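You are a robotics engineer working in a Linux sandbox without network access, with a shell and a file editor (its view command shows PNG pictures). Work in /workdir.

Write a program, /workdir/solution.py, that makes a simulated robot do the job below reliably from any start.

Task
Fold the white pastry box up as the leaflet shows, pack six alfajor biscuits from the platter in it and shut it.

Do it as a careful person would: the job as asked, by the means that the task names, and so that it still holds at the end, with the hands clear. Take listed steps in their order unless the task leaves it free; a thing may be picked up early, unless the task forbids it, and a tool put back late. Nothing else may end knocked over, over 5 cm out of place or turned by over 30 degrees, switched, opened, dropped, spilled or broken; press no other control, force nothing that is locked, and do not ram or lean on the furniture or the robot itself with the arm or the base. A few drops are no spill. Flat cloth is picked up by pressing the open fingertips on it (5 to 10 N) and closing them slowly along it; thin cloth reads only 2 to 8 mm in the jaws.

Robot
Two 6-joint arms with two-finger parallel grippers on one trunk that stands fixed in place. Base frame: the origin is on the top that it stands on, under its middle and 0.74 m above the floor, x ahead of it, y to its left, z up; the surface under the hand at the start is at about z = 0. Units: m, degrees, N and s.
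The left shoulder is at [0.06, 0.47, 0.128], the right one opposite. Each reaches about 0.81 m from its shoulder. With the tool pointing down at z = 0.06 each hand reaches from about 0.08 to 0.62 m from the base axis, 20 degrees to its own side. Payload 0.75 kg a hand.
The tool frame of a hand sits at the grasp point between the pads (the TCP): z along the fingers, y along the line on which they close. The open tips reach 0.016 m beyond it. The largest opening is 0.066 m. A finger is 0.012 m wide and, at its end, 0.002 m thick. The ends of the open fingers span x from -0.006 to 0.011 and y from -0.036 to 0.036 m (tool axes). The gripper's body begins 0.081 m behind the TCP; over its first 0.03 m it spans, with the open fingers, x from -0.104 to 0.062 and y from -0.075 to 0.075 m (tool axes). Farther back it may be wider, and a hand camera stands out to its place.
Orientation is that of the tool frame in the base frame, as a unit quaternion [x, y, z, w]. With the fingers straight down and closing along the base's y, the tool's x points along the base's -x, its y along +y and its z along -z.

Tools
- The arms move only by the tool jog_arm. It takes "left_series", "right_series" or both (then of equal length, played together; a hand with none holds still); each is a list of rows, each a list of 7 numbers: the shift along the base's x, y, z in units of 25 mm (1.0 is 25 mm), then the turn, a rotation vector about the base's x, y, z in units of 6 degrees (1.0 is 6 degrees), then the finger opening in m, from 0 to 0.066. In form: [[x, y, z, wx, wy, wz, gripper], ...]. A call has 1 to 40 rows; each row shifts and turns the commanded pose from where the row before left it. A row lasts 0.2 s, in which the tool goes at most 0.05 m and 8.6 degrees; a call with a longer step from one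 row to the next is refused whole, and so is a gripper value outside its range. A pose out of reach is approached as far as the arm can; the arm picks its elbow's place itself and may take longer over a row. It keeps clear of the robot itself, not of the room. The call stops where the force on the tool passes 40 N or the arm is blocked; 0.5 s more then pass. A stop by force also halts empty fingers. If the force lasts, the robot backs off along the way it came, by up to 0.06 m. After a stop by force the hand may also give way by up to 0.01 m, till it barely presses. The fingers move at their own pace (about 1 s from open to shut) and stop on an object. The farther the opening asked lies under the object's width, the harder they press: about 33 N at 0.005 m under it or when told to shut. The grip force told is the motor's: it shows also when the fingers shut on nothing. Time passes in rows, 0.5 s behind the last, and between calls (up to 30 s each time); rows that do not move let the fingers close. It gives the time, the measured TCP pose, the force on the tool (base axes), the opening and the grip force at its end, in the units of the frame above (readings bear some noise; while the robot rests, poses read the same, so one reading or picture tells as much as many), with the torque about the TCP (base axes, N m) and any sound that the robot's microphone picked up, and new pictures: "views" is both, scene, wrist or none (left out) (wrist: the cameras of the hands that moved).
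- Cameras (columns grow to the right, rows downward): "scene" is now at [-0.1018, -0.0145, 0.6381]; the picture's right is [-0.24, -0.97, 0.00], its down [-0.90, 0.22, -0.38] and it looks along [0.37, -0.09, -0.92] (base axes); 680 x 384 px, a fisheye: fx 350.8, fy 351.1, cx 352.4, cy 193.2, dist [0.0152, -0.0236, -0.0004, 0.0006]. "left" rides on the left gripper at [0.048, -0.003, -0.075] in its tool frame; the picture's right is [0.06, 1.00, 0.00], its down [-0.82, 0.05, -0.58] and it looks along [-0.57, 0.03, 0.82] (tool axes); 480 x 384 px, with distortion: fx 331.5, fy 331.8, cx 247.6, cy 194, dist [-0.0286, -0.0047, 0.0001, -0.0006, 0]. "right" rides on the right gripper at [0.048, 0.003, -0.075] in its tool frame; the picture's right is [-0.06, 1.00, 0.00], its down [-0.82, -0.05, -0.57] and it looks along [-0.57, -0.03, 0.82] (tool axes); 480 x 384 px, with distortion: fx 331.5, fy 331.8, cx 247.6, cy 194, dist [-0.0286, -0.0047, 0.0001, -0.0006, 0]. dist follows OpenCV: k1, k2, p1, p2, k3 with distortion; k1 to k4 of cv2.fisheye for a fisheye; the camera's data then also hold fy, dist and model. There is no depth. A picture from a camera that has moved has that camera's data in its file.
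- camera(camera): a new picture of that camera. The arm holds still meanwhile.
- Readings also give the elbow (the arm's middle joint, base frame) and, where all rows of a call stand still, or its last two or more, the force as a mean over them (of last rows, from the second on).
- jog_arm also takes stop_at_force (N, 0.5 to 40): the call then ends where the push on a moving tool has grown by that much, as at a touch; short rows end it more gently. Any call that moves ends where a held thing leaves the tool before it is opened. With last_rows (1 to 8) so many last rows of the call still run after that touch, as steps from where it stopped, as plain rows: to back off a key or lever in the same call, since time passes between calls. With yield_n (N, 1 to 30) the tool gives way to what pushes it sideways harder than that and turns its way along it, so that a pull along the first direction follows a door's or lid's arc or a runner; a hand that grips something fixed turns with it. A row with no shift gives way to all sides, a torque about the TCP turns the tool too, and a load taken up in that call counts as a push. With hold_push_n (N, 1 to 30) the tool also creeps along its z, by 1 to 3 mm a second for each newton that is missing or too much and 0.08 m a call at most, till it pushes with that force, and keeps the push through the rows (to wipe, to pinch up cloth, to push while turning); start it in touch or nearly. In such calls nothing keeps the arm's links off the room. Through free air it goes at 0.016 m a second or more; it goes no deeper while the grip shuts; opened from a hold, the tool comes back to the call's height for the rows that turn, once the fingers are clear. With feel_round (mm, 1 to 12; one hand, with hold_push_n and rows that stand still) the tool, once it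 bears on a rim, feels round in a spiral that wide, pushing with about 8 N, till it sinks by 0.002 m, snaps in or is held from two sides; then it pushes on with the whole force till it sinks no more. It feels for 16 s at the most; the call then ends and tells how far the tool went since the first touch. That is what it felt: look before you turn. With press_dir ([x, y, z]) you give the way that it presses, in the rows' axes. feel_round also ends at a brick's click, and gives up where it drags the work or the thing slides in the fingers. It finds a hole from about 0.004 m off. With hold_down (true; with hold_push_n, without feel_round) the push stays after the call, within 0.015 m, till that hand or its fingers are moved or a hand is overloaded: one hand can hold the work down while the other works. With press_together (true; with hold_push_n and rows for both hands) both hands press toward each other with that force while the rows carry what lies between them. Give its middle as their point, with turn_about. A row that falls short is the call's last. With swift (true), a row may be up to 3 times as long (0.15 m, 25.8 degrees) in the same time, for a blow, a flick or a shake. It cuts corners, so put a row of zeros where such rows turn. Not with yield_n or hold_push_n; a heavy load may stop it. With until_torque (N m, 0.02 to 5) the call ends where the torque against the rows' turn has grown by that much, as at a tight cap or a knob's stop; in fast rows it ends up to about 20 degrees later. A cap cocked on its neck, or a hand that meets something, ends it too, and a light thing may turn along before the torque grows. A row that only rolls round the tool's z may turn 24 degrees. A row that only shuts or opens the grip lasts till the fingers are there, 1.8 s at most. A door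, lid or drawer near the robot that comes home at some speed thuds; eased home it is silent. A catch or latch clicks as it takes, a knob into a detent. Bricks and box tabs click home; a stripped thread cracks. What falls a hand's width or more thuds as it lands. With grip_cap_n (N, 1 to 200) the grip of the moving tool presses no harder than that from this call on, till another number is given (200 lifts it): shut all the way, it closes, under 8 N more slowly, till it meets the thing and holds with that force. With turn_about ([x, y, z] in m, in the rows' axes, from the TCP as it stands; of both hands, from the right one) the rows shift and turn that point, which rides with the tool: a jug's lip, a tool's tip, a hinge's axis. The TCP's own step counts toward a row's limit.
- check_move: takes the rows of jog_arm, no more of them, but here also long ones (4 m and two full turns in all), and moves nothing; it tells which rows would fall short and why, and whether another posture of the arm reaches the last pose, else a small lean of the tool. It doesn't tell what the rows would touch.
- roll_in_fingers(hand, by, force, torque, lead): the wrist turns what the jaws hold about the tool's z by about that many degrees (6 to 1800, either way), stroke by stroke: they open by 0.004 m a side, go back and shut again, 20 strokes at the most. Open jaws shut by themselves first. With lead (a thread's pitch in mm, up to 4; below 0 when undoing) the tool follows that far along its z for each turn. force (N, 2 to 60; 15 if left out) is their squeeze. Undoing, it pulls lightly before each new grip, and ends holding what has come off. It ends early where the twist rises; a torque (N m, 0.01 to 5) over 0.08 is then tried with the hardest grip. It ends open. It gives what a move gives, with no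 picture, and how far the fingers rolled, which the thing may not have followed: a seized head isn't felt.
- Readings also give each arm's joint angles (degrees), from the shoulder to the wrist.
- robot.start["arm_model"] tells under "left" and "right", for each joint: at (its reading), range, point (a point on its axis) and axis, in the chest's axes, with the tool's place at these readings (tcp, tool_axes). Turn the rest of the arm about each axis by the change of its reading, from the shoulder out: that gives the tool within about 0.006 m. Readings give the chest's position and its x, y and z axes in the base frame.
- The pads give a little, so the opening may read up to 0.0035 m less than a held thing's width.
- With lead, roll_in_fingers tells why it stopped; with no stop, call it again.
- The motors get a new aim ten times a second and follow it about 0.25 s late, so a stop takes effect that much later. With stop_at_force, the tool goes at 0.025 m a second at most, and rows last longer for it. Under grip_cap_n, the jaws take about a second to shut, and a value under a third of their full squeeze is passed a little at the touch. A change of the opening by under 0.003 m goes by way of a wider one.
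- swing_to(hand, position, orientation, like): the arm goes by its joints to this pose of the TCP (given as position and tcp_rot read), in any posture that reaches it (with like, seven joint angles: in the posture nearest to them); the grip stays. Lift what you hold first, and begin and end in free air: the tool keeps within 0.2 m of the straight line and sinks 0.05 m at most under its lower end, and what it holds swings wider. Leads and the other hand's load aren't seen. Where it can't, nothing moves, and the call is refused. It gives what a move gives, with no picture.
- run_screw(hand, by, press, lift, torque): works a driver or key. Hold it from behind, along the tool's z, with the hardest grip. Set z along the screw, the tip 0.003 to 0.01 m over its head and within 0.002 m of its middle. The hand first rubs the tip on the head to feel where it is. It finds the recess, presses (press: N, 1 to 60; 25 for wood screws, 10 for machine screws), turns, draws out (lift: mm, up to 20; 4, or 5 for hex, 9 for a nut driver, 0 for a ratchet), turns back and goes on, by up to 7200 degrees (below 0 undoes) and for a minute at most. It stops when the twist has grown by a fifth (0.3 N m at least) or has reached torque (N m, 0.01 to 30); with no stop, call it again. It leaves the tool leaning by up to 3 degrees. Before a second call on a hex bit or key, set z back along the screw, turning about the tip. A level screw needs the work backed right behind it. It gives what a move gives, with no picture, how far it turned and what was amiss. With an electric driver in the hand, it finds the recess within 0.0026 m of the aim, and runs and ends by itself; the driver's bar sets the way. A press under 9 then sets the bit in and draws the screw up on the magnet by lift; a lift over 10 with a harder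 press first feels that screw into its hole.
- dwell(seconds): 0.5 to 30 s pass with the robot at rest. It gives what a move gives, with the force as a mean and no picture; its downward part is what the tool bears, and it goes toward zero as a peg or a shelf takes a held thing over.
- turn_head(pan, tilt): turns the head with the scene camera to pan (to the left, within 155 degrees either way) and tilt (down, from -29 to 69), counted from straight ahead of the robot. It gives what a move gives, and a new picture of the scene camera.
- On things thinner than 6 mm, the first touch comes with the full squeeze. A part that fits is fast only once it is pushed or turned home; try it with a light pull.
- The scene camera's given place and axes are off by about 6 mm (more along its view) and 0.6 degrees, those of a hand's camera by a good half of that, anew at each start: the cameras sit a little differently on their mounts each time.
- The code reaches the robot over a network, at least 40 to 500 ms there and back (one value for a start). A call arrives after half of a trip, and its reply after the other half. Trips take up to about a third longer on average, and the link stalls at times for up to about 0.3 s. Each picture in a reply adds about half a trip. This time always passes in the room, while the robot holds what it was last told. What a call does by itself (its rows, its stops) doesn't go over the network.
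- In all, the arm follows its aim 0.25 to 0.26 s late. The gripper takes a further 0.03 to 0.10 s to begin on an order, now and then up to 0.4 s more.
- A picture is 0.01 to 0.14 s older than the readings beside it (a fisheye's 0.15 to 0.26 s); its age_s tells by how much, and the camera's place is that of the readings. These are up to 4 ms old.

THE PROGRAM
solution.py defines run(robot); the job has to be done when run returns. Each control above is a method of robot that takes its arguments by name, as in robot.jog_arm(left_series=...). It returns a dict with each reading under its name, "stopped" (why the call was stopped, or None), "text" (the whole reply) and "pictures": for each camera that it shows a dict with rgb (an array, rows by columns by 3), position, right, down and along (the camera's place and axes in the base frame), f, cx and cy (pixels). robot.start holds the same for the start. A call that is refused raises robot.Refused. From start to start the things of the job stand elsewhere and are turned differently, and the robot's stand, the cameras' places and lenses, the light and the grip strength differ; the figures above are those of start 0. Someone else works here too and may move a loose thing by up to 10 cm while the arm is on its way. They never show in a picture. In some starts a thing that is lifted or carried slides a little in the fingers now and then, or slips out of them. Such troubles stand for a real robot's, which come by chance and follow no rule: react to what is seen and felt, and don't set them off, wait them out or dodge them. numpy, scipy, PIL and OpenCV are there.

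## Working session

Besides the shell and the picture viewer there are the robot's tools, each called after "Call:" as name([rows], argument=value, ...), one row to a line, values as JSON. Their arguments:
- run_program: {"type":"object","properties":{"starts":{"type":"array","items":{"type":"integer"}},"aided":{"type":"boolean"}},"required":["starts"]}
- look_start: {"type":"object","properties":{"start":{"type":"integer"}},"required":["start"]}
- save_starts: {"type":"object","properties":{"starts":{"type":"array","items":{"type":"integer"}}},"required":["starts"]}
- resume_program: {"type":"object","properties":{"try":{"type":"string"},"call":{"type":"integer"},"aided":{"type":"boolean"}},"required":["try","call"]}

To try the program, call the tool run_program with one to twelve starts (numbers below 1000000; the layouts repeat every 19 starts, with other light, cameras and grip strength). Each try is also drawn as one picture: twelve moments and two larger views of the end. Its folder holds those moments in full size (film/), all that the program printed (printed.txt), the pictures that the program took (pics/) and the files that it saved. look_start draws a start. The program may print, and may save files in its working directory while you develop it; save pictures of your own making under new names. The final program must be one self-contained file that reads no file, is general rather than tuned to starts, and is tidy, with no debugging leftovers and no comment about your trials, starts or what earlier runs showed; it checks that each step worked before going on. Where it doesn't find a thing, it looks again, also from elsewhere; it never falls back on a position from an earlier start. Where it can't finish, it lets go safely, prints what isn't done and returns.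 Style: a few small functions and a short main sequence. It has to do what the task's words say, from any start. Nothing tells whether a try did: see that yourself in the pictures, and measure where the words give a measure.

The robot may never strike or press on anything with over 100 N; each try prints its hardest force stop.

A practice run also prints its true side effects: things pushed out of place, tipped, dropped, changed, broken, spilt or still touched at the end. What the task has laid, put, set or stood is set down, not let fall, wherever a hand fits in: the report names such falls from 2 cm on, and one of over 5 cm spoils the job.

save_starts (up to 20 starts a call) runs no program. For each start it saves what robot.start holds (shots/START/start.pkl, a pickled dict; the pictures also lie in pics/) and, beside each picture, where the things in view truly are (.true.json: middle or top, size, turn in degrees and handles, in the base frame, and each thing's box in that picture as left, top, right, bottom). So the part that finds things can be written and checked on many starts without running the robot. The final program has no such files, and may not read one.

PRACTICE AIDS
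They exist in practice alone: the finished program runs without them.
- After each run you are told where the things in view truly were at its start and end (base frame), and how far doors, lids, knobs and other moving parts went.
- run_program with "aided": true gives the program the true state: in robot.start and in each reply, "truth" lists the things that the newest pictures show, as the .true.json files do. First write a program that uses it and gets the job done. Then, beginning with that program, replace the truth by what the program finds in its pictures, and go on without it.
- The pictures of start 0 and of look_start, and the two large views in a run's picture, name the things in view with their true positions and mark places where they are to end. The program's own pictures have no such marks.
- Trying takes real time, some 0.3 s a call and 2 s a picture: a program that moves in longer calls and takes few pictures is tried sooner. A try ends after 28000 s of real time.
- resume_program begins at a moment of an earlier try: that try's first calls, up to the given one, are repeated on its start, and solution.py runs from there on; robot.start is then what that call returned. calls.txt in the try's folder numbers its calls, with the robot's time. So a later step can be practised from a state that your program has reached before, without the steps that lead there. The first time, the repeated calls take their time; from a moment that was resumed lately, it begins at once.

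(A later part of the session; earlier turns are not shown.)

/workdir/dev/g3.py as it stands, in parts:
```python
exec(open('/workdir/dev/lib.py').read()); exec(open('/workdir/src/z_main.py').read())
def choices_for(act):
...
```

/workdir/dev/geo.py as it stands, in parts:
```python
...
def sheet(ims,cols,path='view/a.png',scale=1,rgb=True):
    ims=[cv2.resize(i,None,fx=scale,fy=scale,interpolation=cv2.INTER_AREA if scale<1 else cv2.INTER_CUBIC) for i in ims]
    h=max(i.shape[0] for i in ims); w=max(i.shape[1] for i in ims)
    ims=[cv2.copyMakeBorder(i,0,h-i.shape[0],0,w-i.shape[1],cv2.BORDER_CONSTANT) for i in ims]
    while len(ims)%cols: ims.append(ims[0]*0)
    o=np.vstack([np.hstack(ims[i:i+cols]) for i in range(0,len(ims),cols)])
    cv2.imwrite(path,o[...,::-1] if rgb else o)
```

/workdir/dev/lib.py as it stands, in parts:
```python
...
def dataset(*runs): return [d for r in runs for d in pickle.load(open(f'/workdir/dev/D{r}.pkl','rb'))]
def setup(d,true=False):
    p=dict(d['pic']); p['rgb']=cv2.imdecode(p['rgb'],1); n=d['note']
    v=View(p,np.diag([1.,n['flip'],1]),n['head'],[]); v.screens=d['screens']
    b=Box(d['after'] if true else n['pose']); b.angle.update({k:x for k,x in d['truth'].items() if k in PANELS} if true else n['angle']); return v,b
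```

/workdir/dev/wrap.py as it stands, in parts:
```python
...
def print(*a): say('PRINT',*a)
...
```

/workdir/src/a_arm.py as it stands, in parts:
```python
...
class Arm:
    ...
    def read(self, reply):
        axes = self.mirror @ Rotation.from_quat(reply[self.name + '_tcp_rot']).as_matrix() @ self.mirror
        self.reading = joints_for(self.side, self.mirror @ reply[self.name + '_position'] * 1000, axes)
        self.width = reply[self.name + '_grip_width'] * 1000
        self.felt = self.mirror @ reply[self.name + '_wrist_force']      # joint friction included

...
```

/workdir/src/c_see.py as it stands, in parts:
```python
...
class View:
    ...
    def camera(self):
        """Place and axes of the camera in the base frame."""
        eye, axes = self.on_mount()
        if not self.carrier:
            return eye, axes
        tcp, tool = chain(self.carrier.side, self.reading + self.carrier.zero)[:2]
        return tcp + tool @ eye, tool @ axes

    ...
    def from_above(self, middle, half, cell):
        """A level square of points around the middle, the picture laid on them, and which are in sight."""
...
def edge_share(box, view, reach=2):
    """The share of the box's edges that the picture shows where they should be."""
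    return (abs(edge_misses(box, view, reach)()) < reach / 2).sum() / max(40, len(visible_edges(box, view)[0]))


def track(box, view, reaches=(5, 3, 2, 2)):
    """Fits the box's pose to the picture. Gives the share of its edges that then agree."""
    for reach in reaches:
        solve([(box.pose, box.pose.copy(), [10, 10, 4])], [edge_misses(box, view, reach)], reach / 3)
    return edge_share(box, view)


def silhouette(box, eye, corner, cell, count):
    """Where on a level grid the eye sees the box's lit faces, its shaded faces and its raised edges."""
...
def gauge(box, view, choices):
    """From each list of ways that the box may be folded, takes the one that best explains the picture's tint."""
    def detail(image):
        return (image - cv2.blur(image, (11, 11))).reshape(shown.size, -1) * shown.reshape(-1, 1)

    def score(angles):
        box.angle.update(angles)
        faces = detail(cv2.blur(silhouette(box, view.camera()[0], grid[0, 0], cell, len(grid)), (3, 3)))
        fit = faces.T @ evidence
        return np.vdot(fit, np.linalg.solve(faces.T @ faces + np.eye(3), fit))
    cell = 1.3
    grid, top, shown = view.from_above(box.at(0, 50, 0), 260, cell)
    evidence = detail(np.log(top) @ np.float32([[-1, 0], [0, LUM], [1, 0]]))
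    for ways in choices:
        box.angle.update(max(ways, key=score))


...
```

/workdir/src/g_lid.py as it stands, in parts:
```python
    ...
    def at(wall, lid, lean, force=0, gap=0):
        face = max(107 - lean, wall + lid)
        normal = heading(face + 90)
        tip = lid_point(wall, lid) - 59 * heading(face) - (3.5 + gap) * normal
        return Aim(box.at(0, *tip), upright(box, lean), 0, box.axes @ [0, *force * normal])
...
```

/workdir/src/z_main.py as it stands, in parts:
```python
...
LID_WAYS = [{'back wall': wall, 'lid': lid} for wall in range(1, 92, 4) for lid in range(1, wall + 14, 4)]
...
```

```bash
cd /workdir; python3 - <<'E'
s=open('src/c_see.py').read()
s=s.replace("evidence = detail(np.log(top) @ np.float32([[-1, 0], [0, LUM], [1, 0]]))","evidence = detail(np.log(top[..., 2] / top[..., 0]))")
s=s.replace("(image - cv2.blur(image, (11, 11)))","(image - (1 - LUM) * cv2.blur(image, (11, 11)) - LUM * cv2.blur(image, (51, 51)))")
open('src/c_see.py','w').write(s)
E
export OMP_NUM_THREADS=1 OPENBLAS_NUM_THREADS=1; (LUM=.25 python3 dev/g3.py 53 > /tmp/a.txt & LUM=.6 python3 dev/g3.py 53 > /tmp/b.txt; wait); grep -v "^16 165" /tmp/a.txt; echo; grep -v "^16 165" /tmp/b.txt
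```

```text
12 312 raise_back 0 lid 9 1 0.48
12 370 shut_lid 0 back wall 29 39 0.52
12 370 shut_lid 0 lid 13 1 0.52
14 142 fold_ear near front 0 near side 66 75 0.79
18 233 fold_wing far 0 far wing 102 92 0.54
18 318 raise_back 0 back wall 37 7 0.3
18 318 raise_back 0 lid 9 -2 0.3
18 339 raise_back 1 back wall 37 7 0.3
18 339 raise_back 1 lid 9 -2 0.3
4 191 fold_ear far front 0 far side 81 73 0.63
4 404 raise_back 1 back wall 25 35 0.48
4 404 raise_back 1 lid 29 10 0.48
4 502 shut_lid 0 back wall 89 82 0.45
median abs 1.3999999999999986 mean 2.3973848195433667
199.90551805496216

12 312 raise_back 0 lid 13 1 0.48
12 312 raise_back 0 back wall 29 39 0.48
12 370 shut_lid 0 lid 13 1 0.54
12 370 shut_lid 0 back wall 29 39 0.54
16 205 fold_ear far front 1 far front ear 81 88 0.63
18 233 fold_wing far 0 far wing 102 92 0.54
18 318 raise_back 0 lid 9 -2 0.3
18 318 raise_back 0 back wall 37 7 0.3
18 339 raise_back 1 lid 9 -2 0.3
18 339 raise_back 1 back wall 37 7 0.3
4 191 fold_ear far front 0 far side 81 73 0.63
4 404 raise_back 1 lid 33 10 0.47
4 404 raise_back 1 back wall 21 35 0.47
4 502 shut_lid 0 back wall 89 82 0.45
median abs 1.3999999999999986 mean 2.4468238448292183
189.98979568481445
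```

```bash
cd /workdir; sed -i 's/(image - (1 - LUM) \* cv2.blur(image, (11, 11)) - LUM \* cv2.blur(image, (51, 51)))/(image - cv2.blur(image, (11, 11)))/' src/c_see.py; cat > dev/q4.py <<'E'
exec(open('/workdir/dev/lib.py').read())
ims=[]
for d in dataset(53):
    if (d['s'],d['i']) in ((18,318),(12,312),(4,502),(14,344)):
        v,b=setup(d,True); grid,top,shown=v.from_above(b.at(0,50,0),260,1)
        tint=np.log(top[...,0]/top[...,2]); sil=silhouette(b,v.camera()[0],grid[0,0],1,len(grid))
        g=lambda x:cv2.cvtColor(np.uint8(np.clip(x,0,1)*255),cv2.COLOR_GRAY2RGB)
        t=g(1-tint/np.percentile(tint,90)); t[~shown]//=3; e=cv2.Canny(np.uint8(sil.max(2)*255),50,100)>0; t[e]=(255,0,0); t[sil[...,2]>.5]=(0,0,255)
        ims+=[x[130:470][::-1,::-1] for x in (np.uint8(np.clip(top,0,255)),t)]
geo.sheet(ims,2,scale=.85)
E
python3 dev/q4.py
```

```text
(no output)
```

View /workdir/view/a.png

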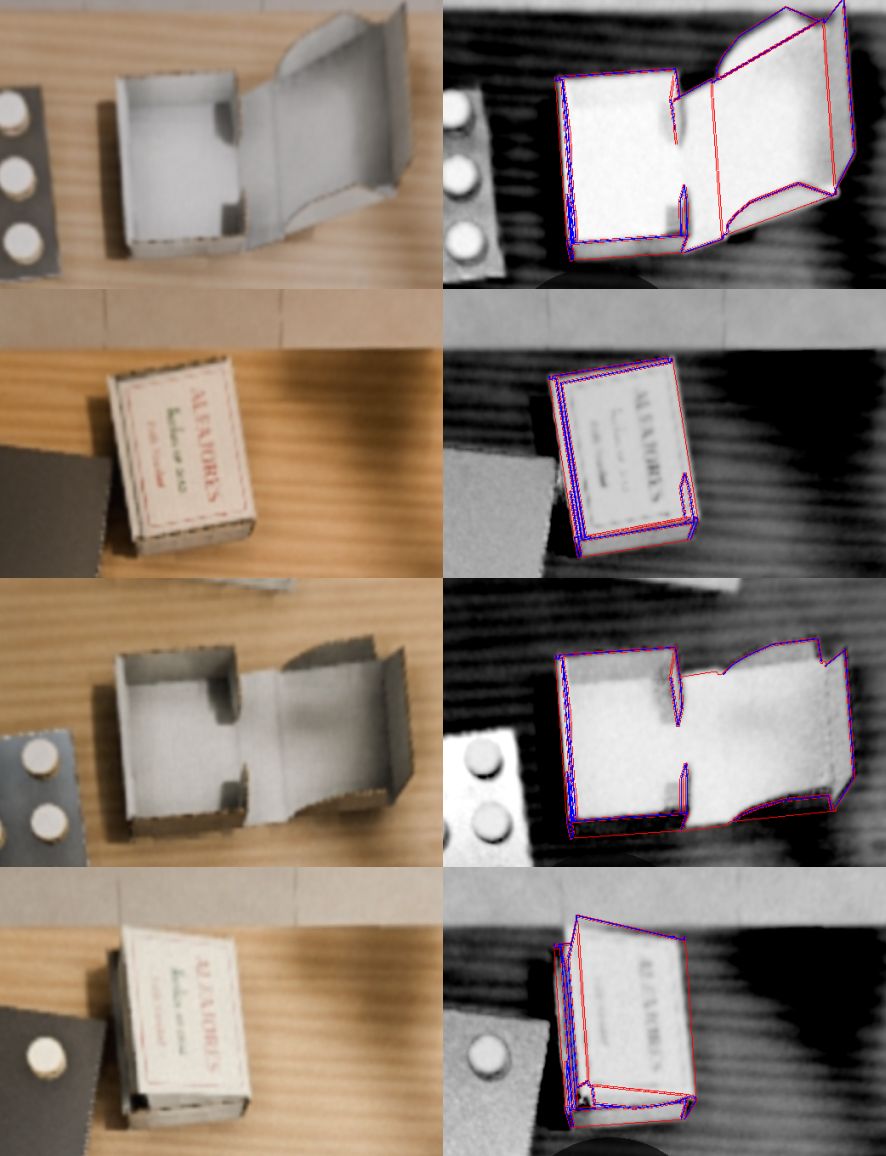

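```bash
cd /workdir; cat > dev/q6.py <<'E'
exec(open('/workdir/dev/lib.py').read()); exec(open('/workdir/src/z_main.py').read())
for d in dataset(53):
    if (d['s'],d['i'])==(18,318):
        v,b=setup(d); print({k:round(x) for k,x in b.angle.items()}); print({k:round(x) for k,x in d['truth'].items() if k!='pose'}); print(b.pose,track(b,v,(6,4,3,2,2)),b.pose,d['after'])
        for ways in (LID_WAYS,LID_WAYS[:6]): gauge(b,v,[ways]); print(b.angle['back wall'],b.angle['lid'],edge_share(b,v))
E
python3 dev/q6.py; awk '/## fill_beds/{f=1} f' runs/053_start4/log.txt | grep -E "##|PRINT|   packed|b\(|shut_lid| box" | sed 's/ t[0-9]* / /; s/  */ /g; s/fill_beds>//; s/shut>shut_lid//' | cut -c1-150
```

```text
{'floor': 0, 'front wall': 90, 'wall top': 80, 'inner wall': 99, 'back wall': 41, 'lid': 3, 'flap': 45, 'far side': 90, 'far front ear': 90, 'far back ear': 87, 'far wing': 99, 'near side': 90, 'near front ear': 90, 'near back ear': 87, 'near wing': 90}
{'far back ear': 86, 'far wing': 92, 'far side': 89, 'back wall': 7, 'lid': -2, 'flap': 80, 'far front ear': 90, 'tilt': 0, 'near back ear': 86, 'near wing': 91, 'near side': 89, 'near front ear': 90, 'front wall': 90, 'wall top': 82, 'inner wall': 98}
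[223.67 -18.39 184.33] 0.33043478260869563 [223.67 -18.39 184.33] [231. -18. 184.]
37 9 0.29411764705882354
1 1 0.2412280701754386
## fill_beds 2
426 >set_down>over F(284 -39 35) e(0.4 -0.4 -2.0) f(-1 0 3) g40 | BW=39 b(289 -38 34)
427 pack>set_down F(284 -39 12) e(-0.2 -0.2 0.6) f(2 -2 4) g40 | b(289 -38 15)
429 pack>pick>over F(154 134 46) e(-1.6 1.5 1.3) f(0 -1 4) g66 | b(217 150 17)
PRINT fill_beds: the biscuit is no longer where it was
434 box (228 -16 184) moved (-0.3 -0.1 -0.1) err (-6.5 2.7 0.2) share 0.52
 packed (-52 24) (63 19)
## fill_beds 2
442 >set_down>over F(281 10 35) e(1.7 0.6 -1.7) f(0 -2 4) g40 | b(287 8 39)
443 pack>set_down F(281 10 13) e(0.1 -0.1 -0.6) f(1 -1 3) g40 | b(285 7 18)
444 pack>set_down F(271 21 66) e(-1.8 0.4 -0.4) f(0 1 -5) g46 | b(285 8 12)
449 >set_down>over F(173 3 34) e(1.2 -1.0 -1.3) f(0 -2 4) g40 | b(181 2 38)
450 pack>set_down F(173 3 12) e(0.7 0.3 -1.6) f(2 -1 3) g40 | b(180 3 16)
451 pack>set_down F(182 16 66) e(-0.5 -2.4 0.0) f(0 0 -6) g46 | B(234 -18 184) b(288 -37 12) b(178 3 12)
456 >set_down>over F(230 -43 32) e(0.0 -1.2 -0.8) f(2 -2 4) g40 | b(235 -44 34)
457 pack>set_down F(230 -43 9) e(-0.2 -0.2 -0.0) f(1 -3 5) g40 | b(235 -43 12)
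463 >set_down>over F(227 7 32) e(0.4 0.8 1.1) f(0 -1 3) g40 | b(234 5 38)
464 pack>set_down F(227 7 9) e(1.6 -1.6 2.8) f(2 -4 6) g40 | FW=90 BW=37 B(235 -15 185) b(289 -33 12) b(284 13 12) b(236 -39 12) b(236 3 17)
465 pack>set_down F(221 17 64) e(-1.6 0.1 -1.0) f(0 0 -6) g46 | FW=89 FBE=86 BW=36 B(235 -8 186) b(290 -25 12) b(284 20 12) b(178 11 12) b(237 -33 12)
470 box (228 -6 186) moved (-0.0 10.3 2.8) err (-6.5 2.3 0.4) share 0.46
 packed (-52 25) (-51 -20) (-1 -14) (55 -23) (2 28) (59 17)
## shut_lid 0
474 >over F(222 54 65) e(-0.9 0.6 -2.1) f(2 0 3) g44 | 
475  F(222 54 57) e(-0.8 -1.3 0.5) f(3 -2 20) g43 | 
476 >over K(257 -259 110) e(0.4 0.9 5.3) f(1 -1 4) g66 | 
477  K(247 -166 54) e(0.2 0.5 4.2) f(-5 -5 2) g66 | T=1 BW=44
478  K(244 -144 71) e(0.7 1.3 2.3) f(0 -3 -7) g66 | FW=90 BW=57 L=11
479  K(241 -114 82) e(-0.7 1.2 3.3) f(-3 -6 -0) g66 | BW=72 L=14
480  K(238 -88 86) e(-0.8 1.9 1.1) f(-3 -9 1) g66 | FBE=89 NBE=89 BW=85 L=16
481  K(236 -71 83) e(-0.6 1.3 0.6) f(-4 -8 2) g66 | FBE=90 NBE=90 BW=90 L=24
482  K(235 -60 78) e(-0.4 0.3 0.1) f(-5 -8 2) g66 | FW=89 L=38
483  K(234 -53 71) e(-0.4 0.2 0.4) f(-4 -9 4) g66 | L=49
484  K(233 -50 64) e(0.4 -0.7 1.4) f(-3 -12 6) g66 | L=56
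485  F(221 61 129) e(2.4 -0.2 -0.7) f(-2 7 0) g44 | T=0 L=55 B(235 -5 187) b(178 14 12) b(237 -30 12)
486  F(221 59 119) e(1.7 -0.7 -0.4) f(1 0 3) g44 K(233 -50 64) e(0.2 1.1 0.9) f(-3 -6 3) g66 | b(290 -22 12) b(284 24 12)
487  F(222 55 107) e(1.7 -0.6 -2.3) f(2 0 3) g44 K(233 -50 64) e(0.3 1.4 1.0) f(-2 -6 2) g66 | 
488  F(222 48 101) e(0.7 0.7 -2.5) f(-2 7 3) g44 K(233 -50 64) e(0.4 1.5 1.1) f(-3 -6 2) g66 | F=89 b(234 12 12)
489  F(223 44 93) e(0.9 -0.3 -0.8) f(-3 8 1) g44 K(233 -48 63) e(0.5 0.5 1.7) f(-6 -9 2) g66 | L=57 F=108
490  F(223 46 81) e(1.0 -1.0 -0.2) f(1 0 4) g44 K(233 -47 60) e(1.1 -0.3 1.7) f(-4 -9 2) g66 | L=62 F=112
491  F(222 49 69) e(1.0 -1.3 0.1) f(0 0 3) g44 K(233 -45 58) e(0.9 -0.9 2.0) f(-4 -9 2) g66 | L=68 F=114
492  F(222 50 62) e(0.0 -0.5 -1.0) f(0 0 4) g44 K(233 -44 56) e(1.4 -0.8 1.0) f(-5 -11 2) g66 | L=73 F=112
493  F(219 75 74) e(-1.3 -1.6 -1.0) f(3 -8 -4) g44 | L=74 F=99
494  K(233 -43 53) e(1.4 -0.8 -1.1) f(-3 -10 1) g66 | L=81 F=96
495  K(233 -42 50) e(1.4 -1.4 -2.3) f(-4 -10 3) g66 | L=88 F=92
496  K(232 -41 47) e(2.0 -1.0 -0.6) f(-4 -12 3) g66 | L=93 F=88
497  K(232 -41 47) e(0.2 1.6 2.0) f(2 2 -4) g66 | BW=89 L=91
498 shut>lift F(219 75 74) e(-1.8 -0.5 -1.1) f(2 -5 -3) g44 K(232 -41 72) e(-0.7 0.7 -0.3) f(-1 -2 -6) g66 | FBE=89 BW=86 L=76 F=93 B(235 -2 186) b(17
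502 box (231 -4 184) moved (2.2 1.5 -2.9) err (-4.1 -2.7 -2.5) share 0.43 BW 89/86 L 81/76
PRINT The box is folded, packed with six biscuits and shut.
```

```bash
cd /workdir; wc src/*.py; cat src/a_arm.py src/b_box.py
```

```text
  195  1174  8802 src/a_arm.py
  140   874  6799 src/b_box.py
  251  1725 13184 src/c_see.py
  139   845  7211 src/d_rig.py
  142   970  7247 src/e_prep.py
  161  1284  9099 src/f_fold.py
  114   913  6181 src/g_lid.py
   78   464  3381 src/h_pack.py
   68   330  2656 src/z_main.py
 1288  8579 64560 total
"""Fold the pastry box, pack six alfajores in it and shut it.

Lengths are in mm and card angles in degrees. The work is planned in a frame with the platter on the
robot's left; with the platter on the right, all readings and commands are mirrored.
"""
from collections import namedtuple
from copy import copy
from itertools import permutations

import cv2
import numpy as np
from scipy.ndimage import map_coordinates
from scipy.spatial.transform import Rotation

UP = np.array([0, 0, 1.])


class Trouble(Exception):
    """A step did not go as planned."""


# ---------------------------------------------------------------- geometry

def sin(degrees):
    return np.sin(np.radians(degrees))


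def cos(degrees):
    return np.cos(np.radians(degrees))


def heading(degrees):
    return np.array([cos(degrees), sin(degrees)])


def wrap(degrees):
    return (degrees + 180) % 360 - 180


def size(v):
    return np.linalg.norm(v, axis=-1)


def unit(v):
    return np.asarray(v) / size(v)[..., None]


def turn(vector):
    return cv2.Rodrigues(np.array(vector, float))[0]


def rotvec(matrix):
    return Rotation.from_matrix(matrix).as_rotvec()


def yawed(degrees):
    return turn(np.radians(degrees) * UP)


# ---------------------------------------------------------------- arms

JOINT_AXES = np.eye(3)[[2, 1, 1, 0, 1, 0]]
LINKS = np.array([[0, 0, 0], [59.55, 0, 300], [300, 0, 0], [0, 0, 0], [0, 0, 0], [200, 0, 0]])
TOOL_AXES = np.array([[0, 0, 1.], [0, 1, 0], [-1, 0, 0]])
FINGERTIP = np.array([4, 0, 16.])                    # between the ends of the fingers, in the tool frame
GIVE = np.radians([.32, .21, .15, .42, .45, .8])     # of each joint under 1 N m

# Fingertip place, tool axes, opening, force to exert, and the least number of rows to get there.
Aim = namedtuple('Aim', 'place axes opening force rows', defaults=(None, None, None, (0, 0, 0), 1))


def chain(side, joints):
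    """The TCP, the tool axes, and a point on and the direction of each joint axis."""
    place, axes, points, directions = np.array([60, 470. * side, 128]), np.eye(3), [], []
    for angle, axis, link in zip(joints, JOINT_AXES, LINKS):
        points.append(place)
        directions.append(axes @ axis)
        axes = axes @ turn(angle * axis)
        place = place + axes @ link
    return place, axes @ TOOL_AXES, np.array(points), np.array(directions)


def joints_for(side, tcp, axes):
    """The joint angles, elbow up, for a pose of the TCP."""
    x, y, z = tcp - 200 * axes[:, 2] - [60, 470 * side, 128]
    upper, bend, span = size(LINKS[1]), np.arctan2(59.55, 300), size([x, y, z])
    if span > upper + 304:
        raise Trouble('the place is out of reach')
    span = min(span, upper + 299.9)
    waist = np.arctan2(y, x)
    shoulder = np.arctan2(np.hypot(x, y), z) - np.arccos((upper**2 + span**2 - 300**2) / (2 * upper * span)) - bend
    elbow = np.pi / 2 - np.arccos((upper**2 + 300**2 - span**2) / (600 * upper)) + bend
    w = turn([0, -shoulder - elbow, 0]) @ turn(-waist * UP) @ axes @ TOOL_AXES.T
    return np.array([waist, shoulder, elbow, np.arctan2(w[1, 0], -w[2, 0]),
                     np.arccos(np.clip(w[0, 0], -1, 1)), np.arctan2(w[0, 1], w[0, 2])])


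def sag_and_friction(tcp, axes, points, directions):
    """How far each joint sags under the arm's weight, and how far it trails by friction."""
    torque = np.zeros(6)
    for centre, mass, joints in ((.35 * points[1] + .65 * points[2], .8, 2),
                                 (.47 * points[2] + .53 * points[3], .65, 3),
                                 (tcp + axes @ [-12, 0, -125], .9, 6)):
        torque[:joints] += (directions * np.cross(centre - points, -9.81e-3 * mass * UP)).sum(1)[:joints]
    return (np.radians(torque * [0, .148, .1, 0, 0, 0]),
            np.radians([.15, .544, .327, .124, .207, .11] + abs(torque) * [0, .076, .022, 0, 0, 0]))


class Arm:
    """Turns aims for the fingertips into rows that allow for sag, friction and the joints' zero errors."""

    def __init__(self, side, mirror, reply):
        self.side, self.mirror = side, mirror
        self.name = 'left' if side * mirror[1, 1] > 0 else 'right'
        self.zero = np.zeros(6)      # error of each joint reading
        self.mount = np.zeros(6)     # shift and turn of the hand camera
        self.table = 1.5             # height at which the fingertips last met the table
        self.read(reply)
        self.opening = min(66., max(0., self.width))
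        self.anchor()

    def read(self, reply):
        axes = self.mirror @ Rotation.from_quat(reply[self.name + '_tcp_rot']).as_matrix() @ self.mirror
        self.reading = joints_for(self.side, self.mirror @ reply[self.name + '_position'] * 1000, axes)
        self.width = reply[self.name + '_grip_width'] * 1000
        self.felt = self.mirror @ reply[self.name + '_wrist_force']      # joint friction included

    def anchor(self):
        """Plan on from where the arm is, as the robot does after a stop."""
        self.joints, self.sent = self.reading + self.zero, chain(self.side, self.reading)[:2]
        self.trail, self.load, self.bias, self.force = np.zeros(6), np.zeros(6), np.zeros(6), np.zeros(3)

    def rezero(self):
        """Plan on from where the arm is, after its zero errors have been estimated anew."""
        self.joints = self.reading + self.zero

    def planned(self):
        tcp, axes = chain(self.side, self.joints)[:2]
        return tcp + axes @ FINGERTIP, axes

    def measured(self):
        tcp, axes = chain(self.side, self.reading + self.zero)[:2]
        return tcp + axes @ FINGERTIP, axes

    def learn(self):
        """After a move through free air, take what it missed by into account for the next ones."""
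        (aim, aim_axes), (place, axes) = self.planned(), self.measured()
        if size(place - aim) < 9:
            tcp, _, points, directions = chain(self.side, self.joints)
            miss = self.reading + self.zero - self.joints
            self.bias += .7 * miss @ np.hstack([np.cross(directions, tcp - points), directions])
        else:
            self.sent = (self.sent[0] + place - aim - (axes - aim_axes) @ FINGERTIP, axes @ aim_axes.T @ self.sent[1])

    def path(self, *aims, step=25, swing=5.5):
        """Straight lines through the aims, in steps of at most so many mm and degrees."""
        last, path = Aim(*self.planned(), self.opening, self.force), []
        for aim in aims:
            aim = Aim(*[np.asarray(old if new is None else new, float) for old, new in zip(last, aim)])
            rotation = rotvec(aim.axes @ last.axes.T)
            rows = np.ceil(max(aim.rows, size(aim.place - last.place) / step, np.degrees(size(rotation)) / swing,
                               size(aim.force - last.force) / 8))
            for t in np.arange(1, rows + 1) / rows:
                path.append(Aim(last.place + t * (aim.place - last.place), turn(t * rotation) @ last.axes,
                                last.opening + t * (aim.opening - last.opening),
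                                last.force + t * (aim.force - last.force)))
            last = aim
        return path

    def row(self, aim):
        """The row of jog_arm that leads to the next point of a path."""
        joints = joints_for(self.side, aim.place - aim.axes @ FINGERTIP, aim.axes)
        links = chain(self.side, joints)
        sag, friction = sag_and_friction(*links)
        load = GIVE * (np.cross(links[3], aim.place - links[2]) @ aim.force) / 1000
        self.trail = np.clip(self.trail - 8 * (joints + load - self.joints - self.load), -friction, friction)
        self.joints, self.load, self.opening, self.force = joints, load, aim.opening, aim.force
        tcp, axes = chain(self.side, joints - self.zero - self.trail - sag + load)[:2]
        tcp, axes = tcp - self.bias[:3], turn(-self.bias[3:]) @ axes
        shift, rotation = tcp - self.sent[0], np.degrees(rotvec(axes @ self.sent[1].T))
        self.sent = tcp, axes
        return np.r_[self.mirror @ shift / 25, self.mirror[1, 1] * self.mirror @ rotation / 6,
                     np.clip(aim.opening / 1000, 0, .066)]

    def bulk(self):
        """Spheres (x, y, z, radius) that cover the arm, for telling what it hides."""
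        tcp, axes, points, _ = chain(self.side, self.reading + self.zero)
        links = [[*a + t * (b - a), 50] for a, b in zip(points[1:3], points[2:4]) for t in np.linspace(0, 1, 7)]
        gap = self.width / 2
        hand = [(0, 0, -200, 50), (0, 0, -150, 50), (-70, 0, -108, 48), (35, 0, -90, 38), (0, 55, -96, 42),
                (0, -55, -96, 42)] + [(5, s * (gap + r / 2), z, r) for s in (-1, 1)
                                      for z, r in ((10, 12), (-8, 16), (-30, 22), (-60, 30))]
        return links + [[*tcp + axes @ ball[:3], ball[3]] for ball in hand] + [[*points[0, :2], 10, 105]]


# ---------------------------------------------------------------- the box

def both_halves(*points):
    return [(-points[0][0], points[0][1]), *points, *[(-x, y) for x, y in points[:0:-1]]]


def cut_blank():
    """Parent and outline of each panel of the flat blank (x to its right, y toward the lid), hinge first."""
    panels = {
        'floor': (None, both_halves((89, -66.5), (89, 66.8))),
        'front wall': ('floor', both_halves((90.5, -66.5), (90.5, -116.5))),
        'wall top': ('front wall', both_halves((86.4, -116.5), (86.4, -123.4))),
        'inner wall': ('wall top', both_halves((86.4, -123.4), (83.5, -169.5), (67.5, -169.5), (65.5, -172.4),
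                                               (32.5, -172.4), (30.5, -169.5))),
        'back wall': ('floor', both_halves((89.3, 66.8), (89.3, 116.8))),
        'lid': ('back wall', both_halves((85.2, 116.8), (85.2, 239.3))),
        'flap': ('lid', both_halves((80.6, 239.3), (68.5, 281.3)))}
    for name, sign in (('far', -1), ('near', 1)):
        for part, parent, outline in (
                ('side', 'floor', [(89, -63.2), (89, 63.2), (139.4, 63.2), (139.4, -63.2)]),
                ('front ear', name + ' side', [(92.4, -63.2), (137.4, -63.2), (137.4, -102), (127.3, -121.3), (92.4, -121.3)]),
                ('back ear', name + ' side', [(92.4, 63.2), (137.4, 63.2), (137.4, 102), (127.3, 122), (92.4, 122)]),
                ('wing', 'lid', [(85, 235.1), (85, 123.8), (100.9, 131.5), (114.9, 148.6), (126.7, 171.2), (126.7, 218.6)])):
            panels[f'{name} {part}'] = parent, [(sign * x, y) for x, y in outline]
    return {name: (parent, np.array(outline, float)) for name, (parent, outline) in panels.items()}


PANELS = cut_blank()
CARD = 3             # thickness
SLOT = (32, -57.3), (66, -57.3), (66, -61.7), (32, -61.7)
MAP_SCALE, MAP_MIDDLE = 2, 600


def draw_blank():
    image = np.full((2 * MAP_MIDDLE, 2 * MAP_MIDDLE), 255, np.uint8)
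    for index, (_, outline) in enumerate(PANELS.values()):
        cv2.fillPoly(image, [np.round(outline * MAP_SCALE + MAP_MIDDLE).astype(np.int32)], index)
    return image


BLANK_MAP = draw_blank()


def panel_at(points):
    """Index of the panel at each point of the flat blank, 255 off the blank."""
    cells = np.clip(np.round(points[..., :2] * MAP_SCALE + MAP_MIDDLE), 0, 2 * MAP_MIDDLE - 1).astype(int)
    return BLANK_MAP[cells[..., 1], cells[..., 0]]


def rim_points():
    """Panel index, place and outward direction of points spread along the rims of all panels."""
    rows = []
    for index, (_, outline) in enumerate(PANELS.values()):
        ends = np.roll(outline, -1, 0)
        sense = np.sign((outline[:, 0] * ends[:, 1] - outline[:, 1] * ends[:, 0]).sum())
        for a, b in zip(outline, ends):
            count, (dx, dy) = int(size(b - a) / 4.5), sense * unit(b - a)
            rows += [[index, *a + (b - a) * (i + .5) / count, 0, dy, -dx, 0] for i in range(count)]
    rows = np.array(rows)
    return rows[:, 0].astype(int), rows[:, 1:4], rows[:, 4:]


RIM_PANEL, RIM_PLACE, RIM_OUT = rim_points()
RIM_IS_CUT = panel_at(RIM_PLACE + RIM_OUT) == 255


def flat_hinge(name):
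    """The middle of a panel's hinge and the way from there into the panel, on the flat blank."""
    outline = PANELS[name][1]
    middle, (dx, dy) = outline[:2].mean(0), unit(outline[1] - outline[0])
    return np.array([*middle, CARD / 2]), np.array([dy, -dx, 0]) * np.sign((outline[2] - middle) @ [dy, -dx])


HINGES = {name: flat_hinge(name) for name in PANELS}


class Box:
    """Where the box lies and how far each of its creases is folded."""

    def __init__(self, pose):
        self.pose = np.array(pose, float)      # x, y, yaw
        self.angle = dict.fromkeys(PANELS, 0.)

    @property
    def axes(self):
        return yawed(self.pose[2])

    def at(self, *point):
        return np.array([*self.pose[:2], 0]) + self.axes @ np.hstack(point)

    def tool(self, toward, lean, closing, camera):
        """Tool axes: leaning so as to point toward a direction of the box, closing along another,
        with the hand camera looking toward a third."""
        z = unit([*toward, 0]) * sin(lean) - UP * cos(lean)
        y = unit([*closing, 0] - z * (z[:2] @ closing))
        y *= -np.sign(np.cross(y, z)[:2] @ camera)
        return self.axes @ np.column_stack([np.cross(y, z), y, z])

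    def frames(self):
        """For each panel, the turn and shift that take points of the flat blank to their present place."""
        frames = {'floor': (self.axes, self.at(0, 0, 0))}
        for name, (parent, _) in list(PANELS.items())[1:]:
            (axes, shift), (middle, out) = frames[parent], HINGES[name]
            fold = turn(np.radians(self.angle[name]) * np.array([out[1], -out[0], 0]))
            frames[name] = axes @ fold, shift + axes @ (middle - fold @ middle)
        return frames

    def hinge(self, name, along=0):
        """A point on a panel's hinge, and the outward and upward directions of the unfolded panel."""
        (axes, shift), (middle, out) = self.frames()[PANELS[name][0]], HINGES[name]
        return shift + axes @ (middle + along * abs(np.cross(out, UP))), axes @ out, axes[:, 2]

    def rims(self):
        """The rim points in the base frame, midway through the card, and each one's panel axes."""
        axes, shifts = (np.array(part)[RIM_PANEL] for part in zip(*self.frames().values()))
        return shifts + np.einsum('nij,nj->ni', axes, RIM_PLACE + CARD / 2 * UP), axes

    def first_hit(self, eye, points, skip=None):
        """How far along the line from the eye (0) to each point (1) it first meets card."""
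        nearest = np.full(len(points), np.inf)
        for index, (axes, shift) in enumerate(self.frames().values()):
            start, rays = (eye - shift) @ axes, (points - eye) @ axes
            t = (CARD / 2 - start[2]) / (rays[:, 2] + 1e-9)
            hit = (t > 0) & (panel_at(start + t[:, None] * rays) == index) & (skip != index)
            nearest[hit] = np.minimum(nearest, t)[hit]
        return nearest

    def edges(self, eye):
        """The rim points that show as an edge from the eye, a step outward from each, and their panels."""
        points, axes = self.rims()
        rays, out, face = unit(points - eye), np.einsum('nij,nj->ni', axes, RIM_OUT), axes[:, :, 2]
        points = points - CARD / 2 * face * np.sign((face * rays).sum(1))[:, None]
        across = unit(np.cross(np.cross(face, out), rays))
        across *= np.sign((across * out).sum(1))[:, None]
        against_table = np.isinf(self.first_hit(eye, points + 4 * across))
        shows_cut = RIM_IS_CUT & ((out * rays).sum(1) < -.45)
        shown = (against_table | shows_cut) & (self.first_hit(eye, points, RIM_PANEL) > .992)
        return points[shown], across[shown], RIM_PANEL[shown]
```

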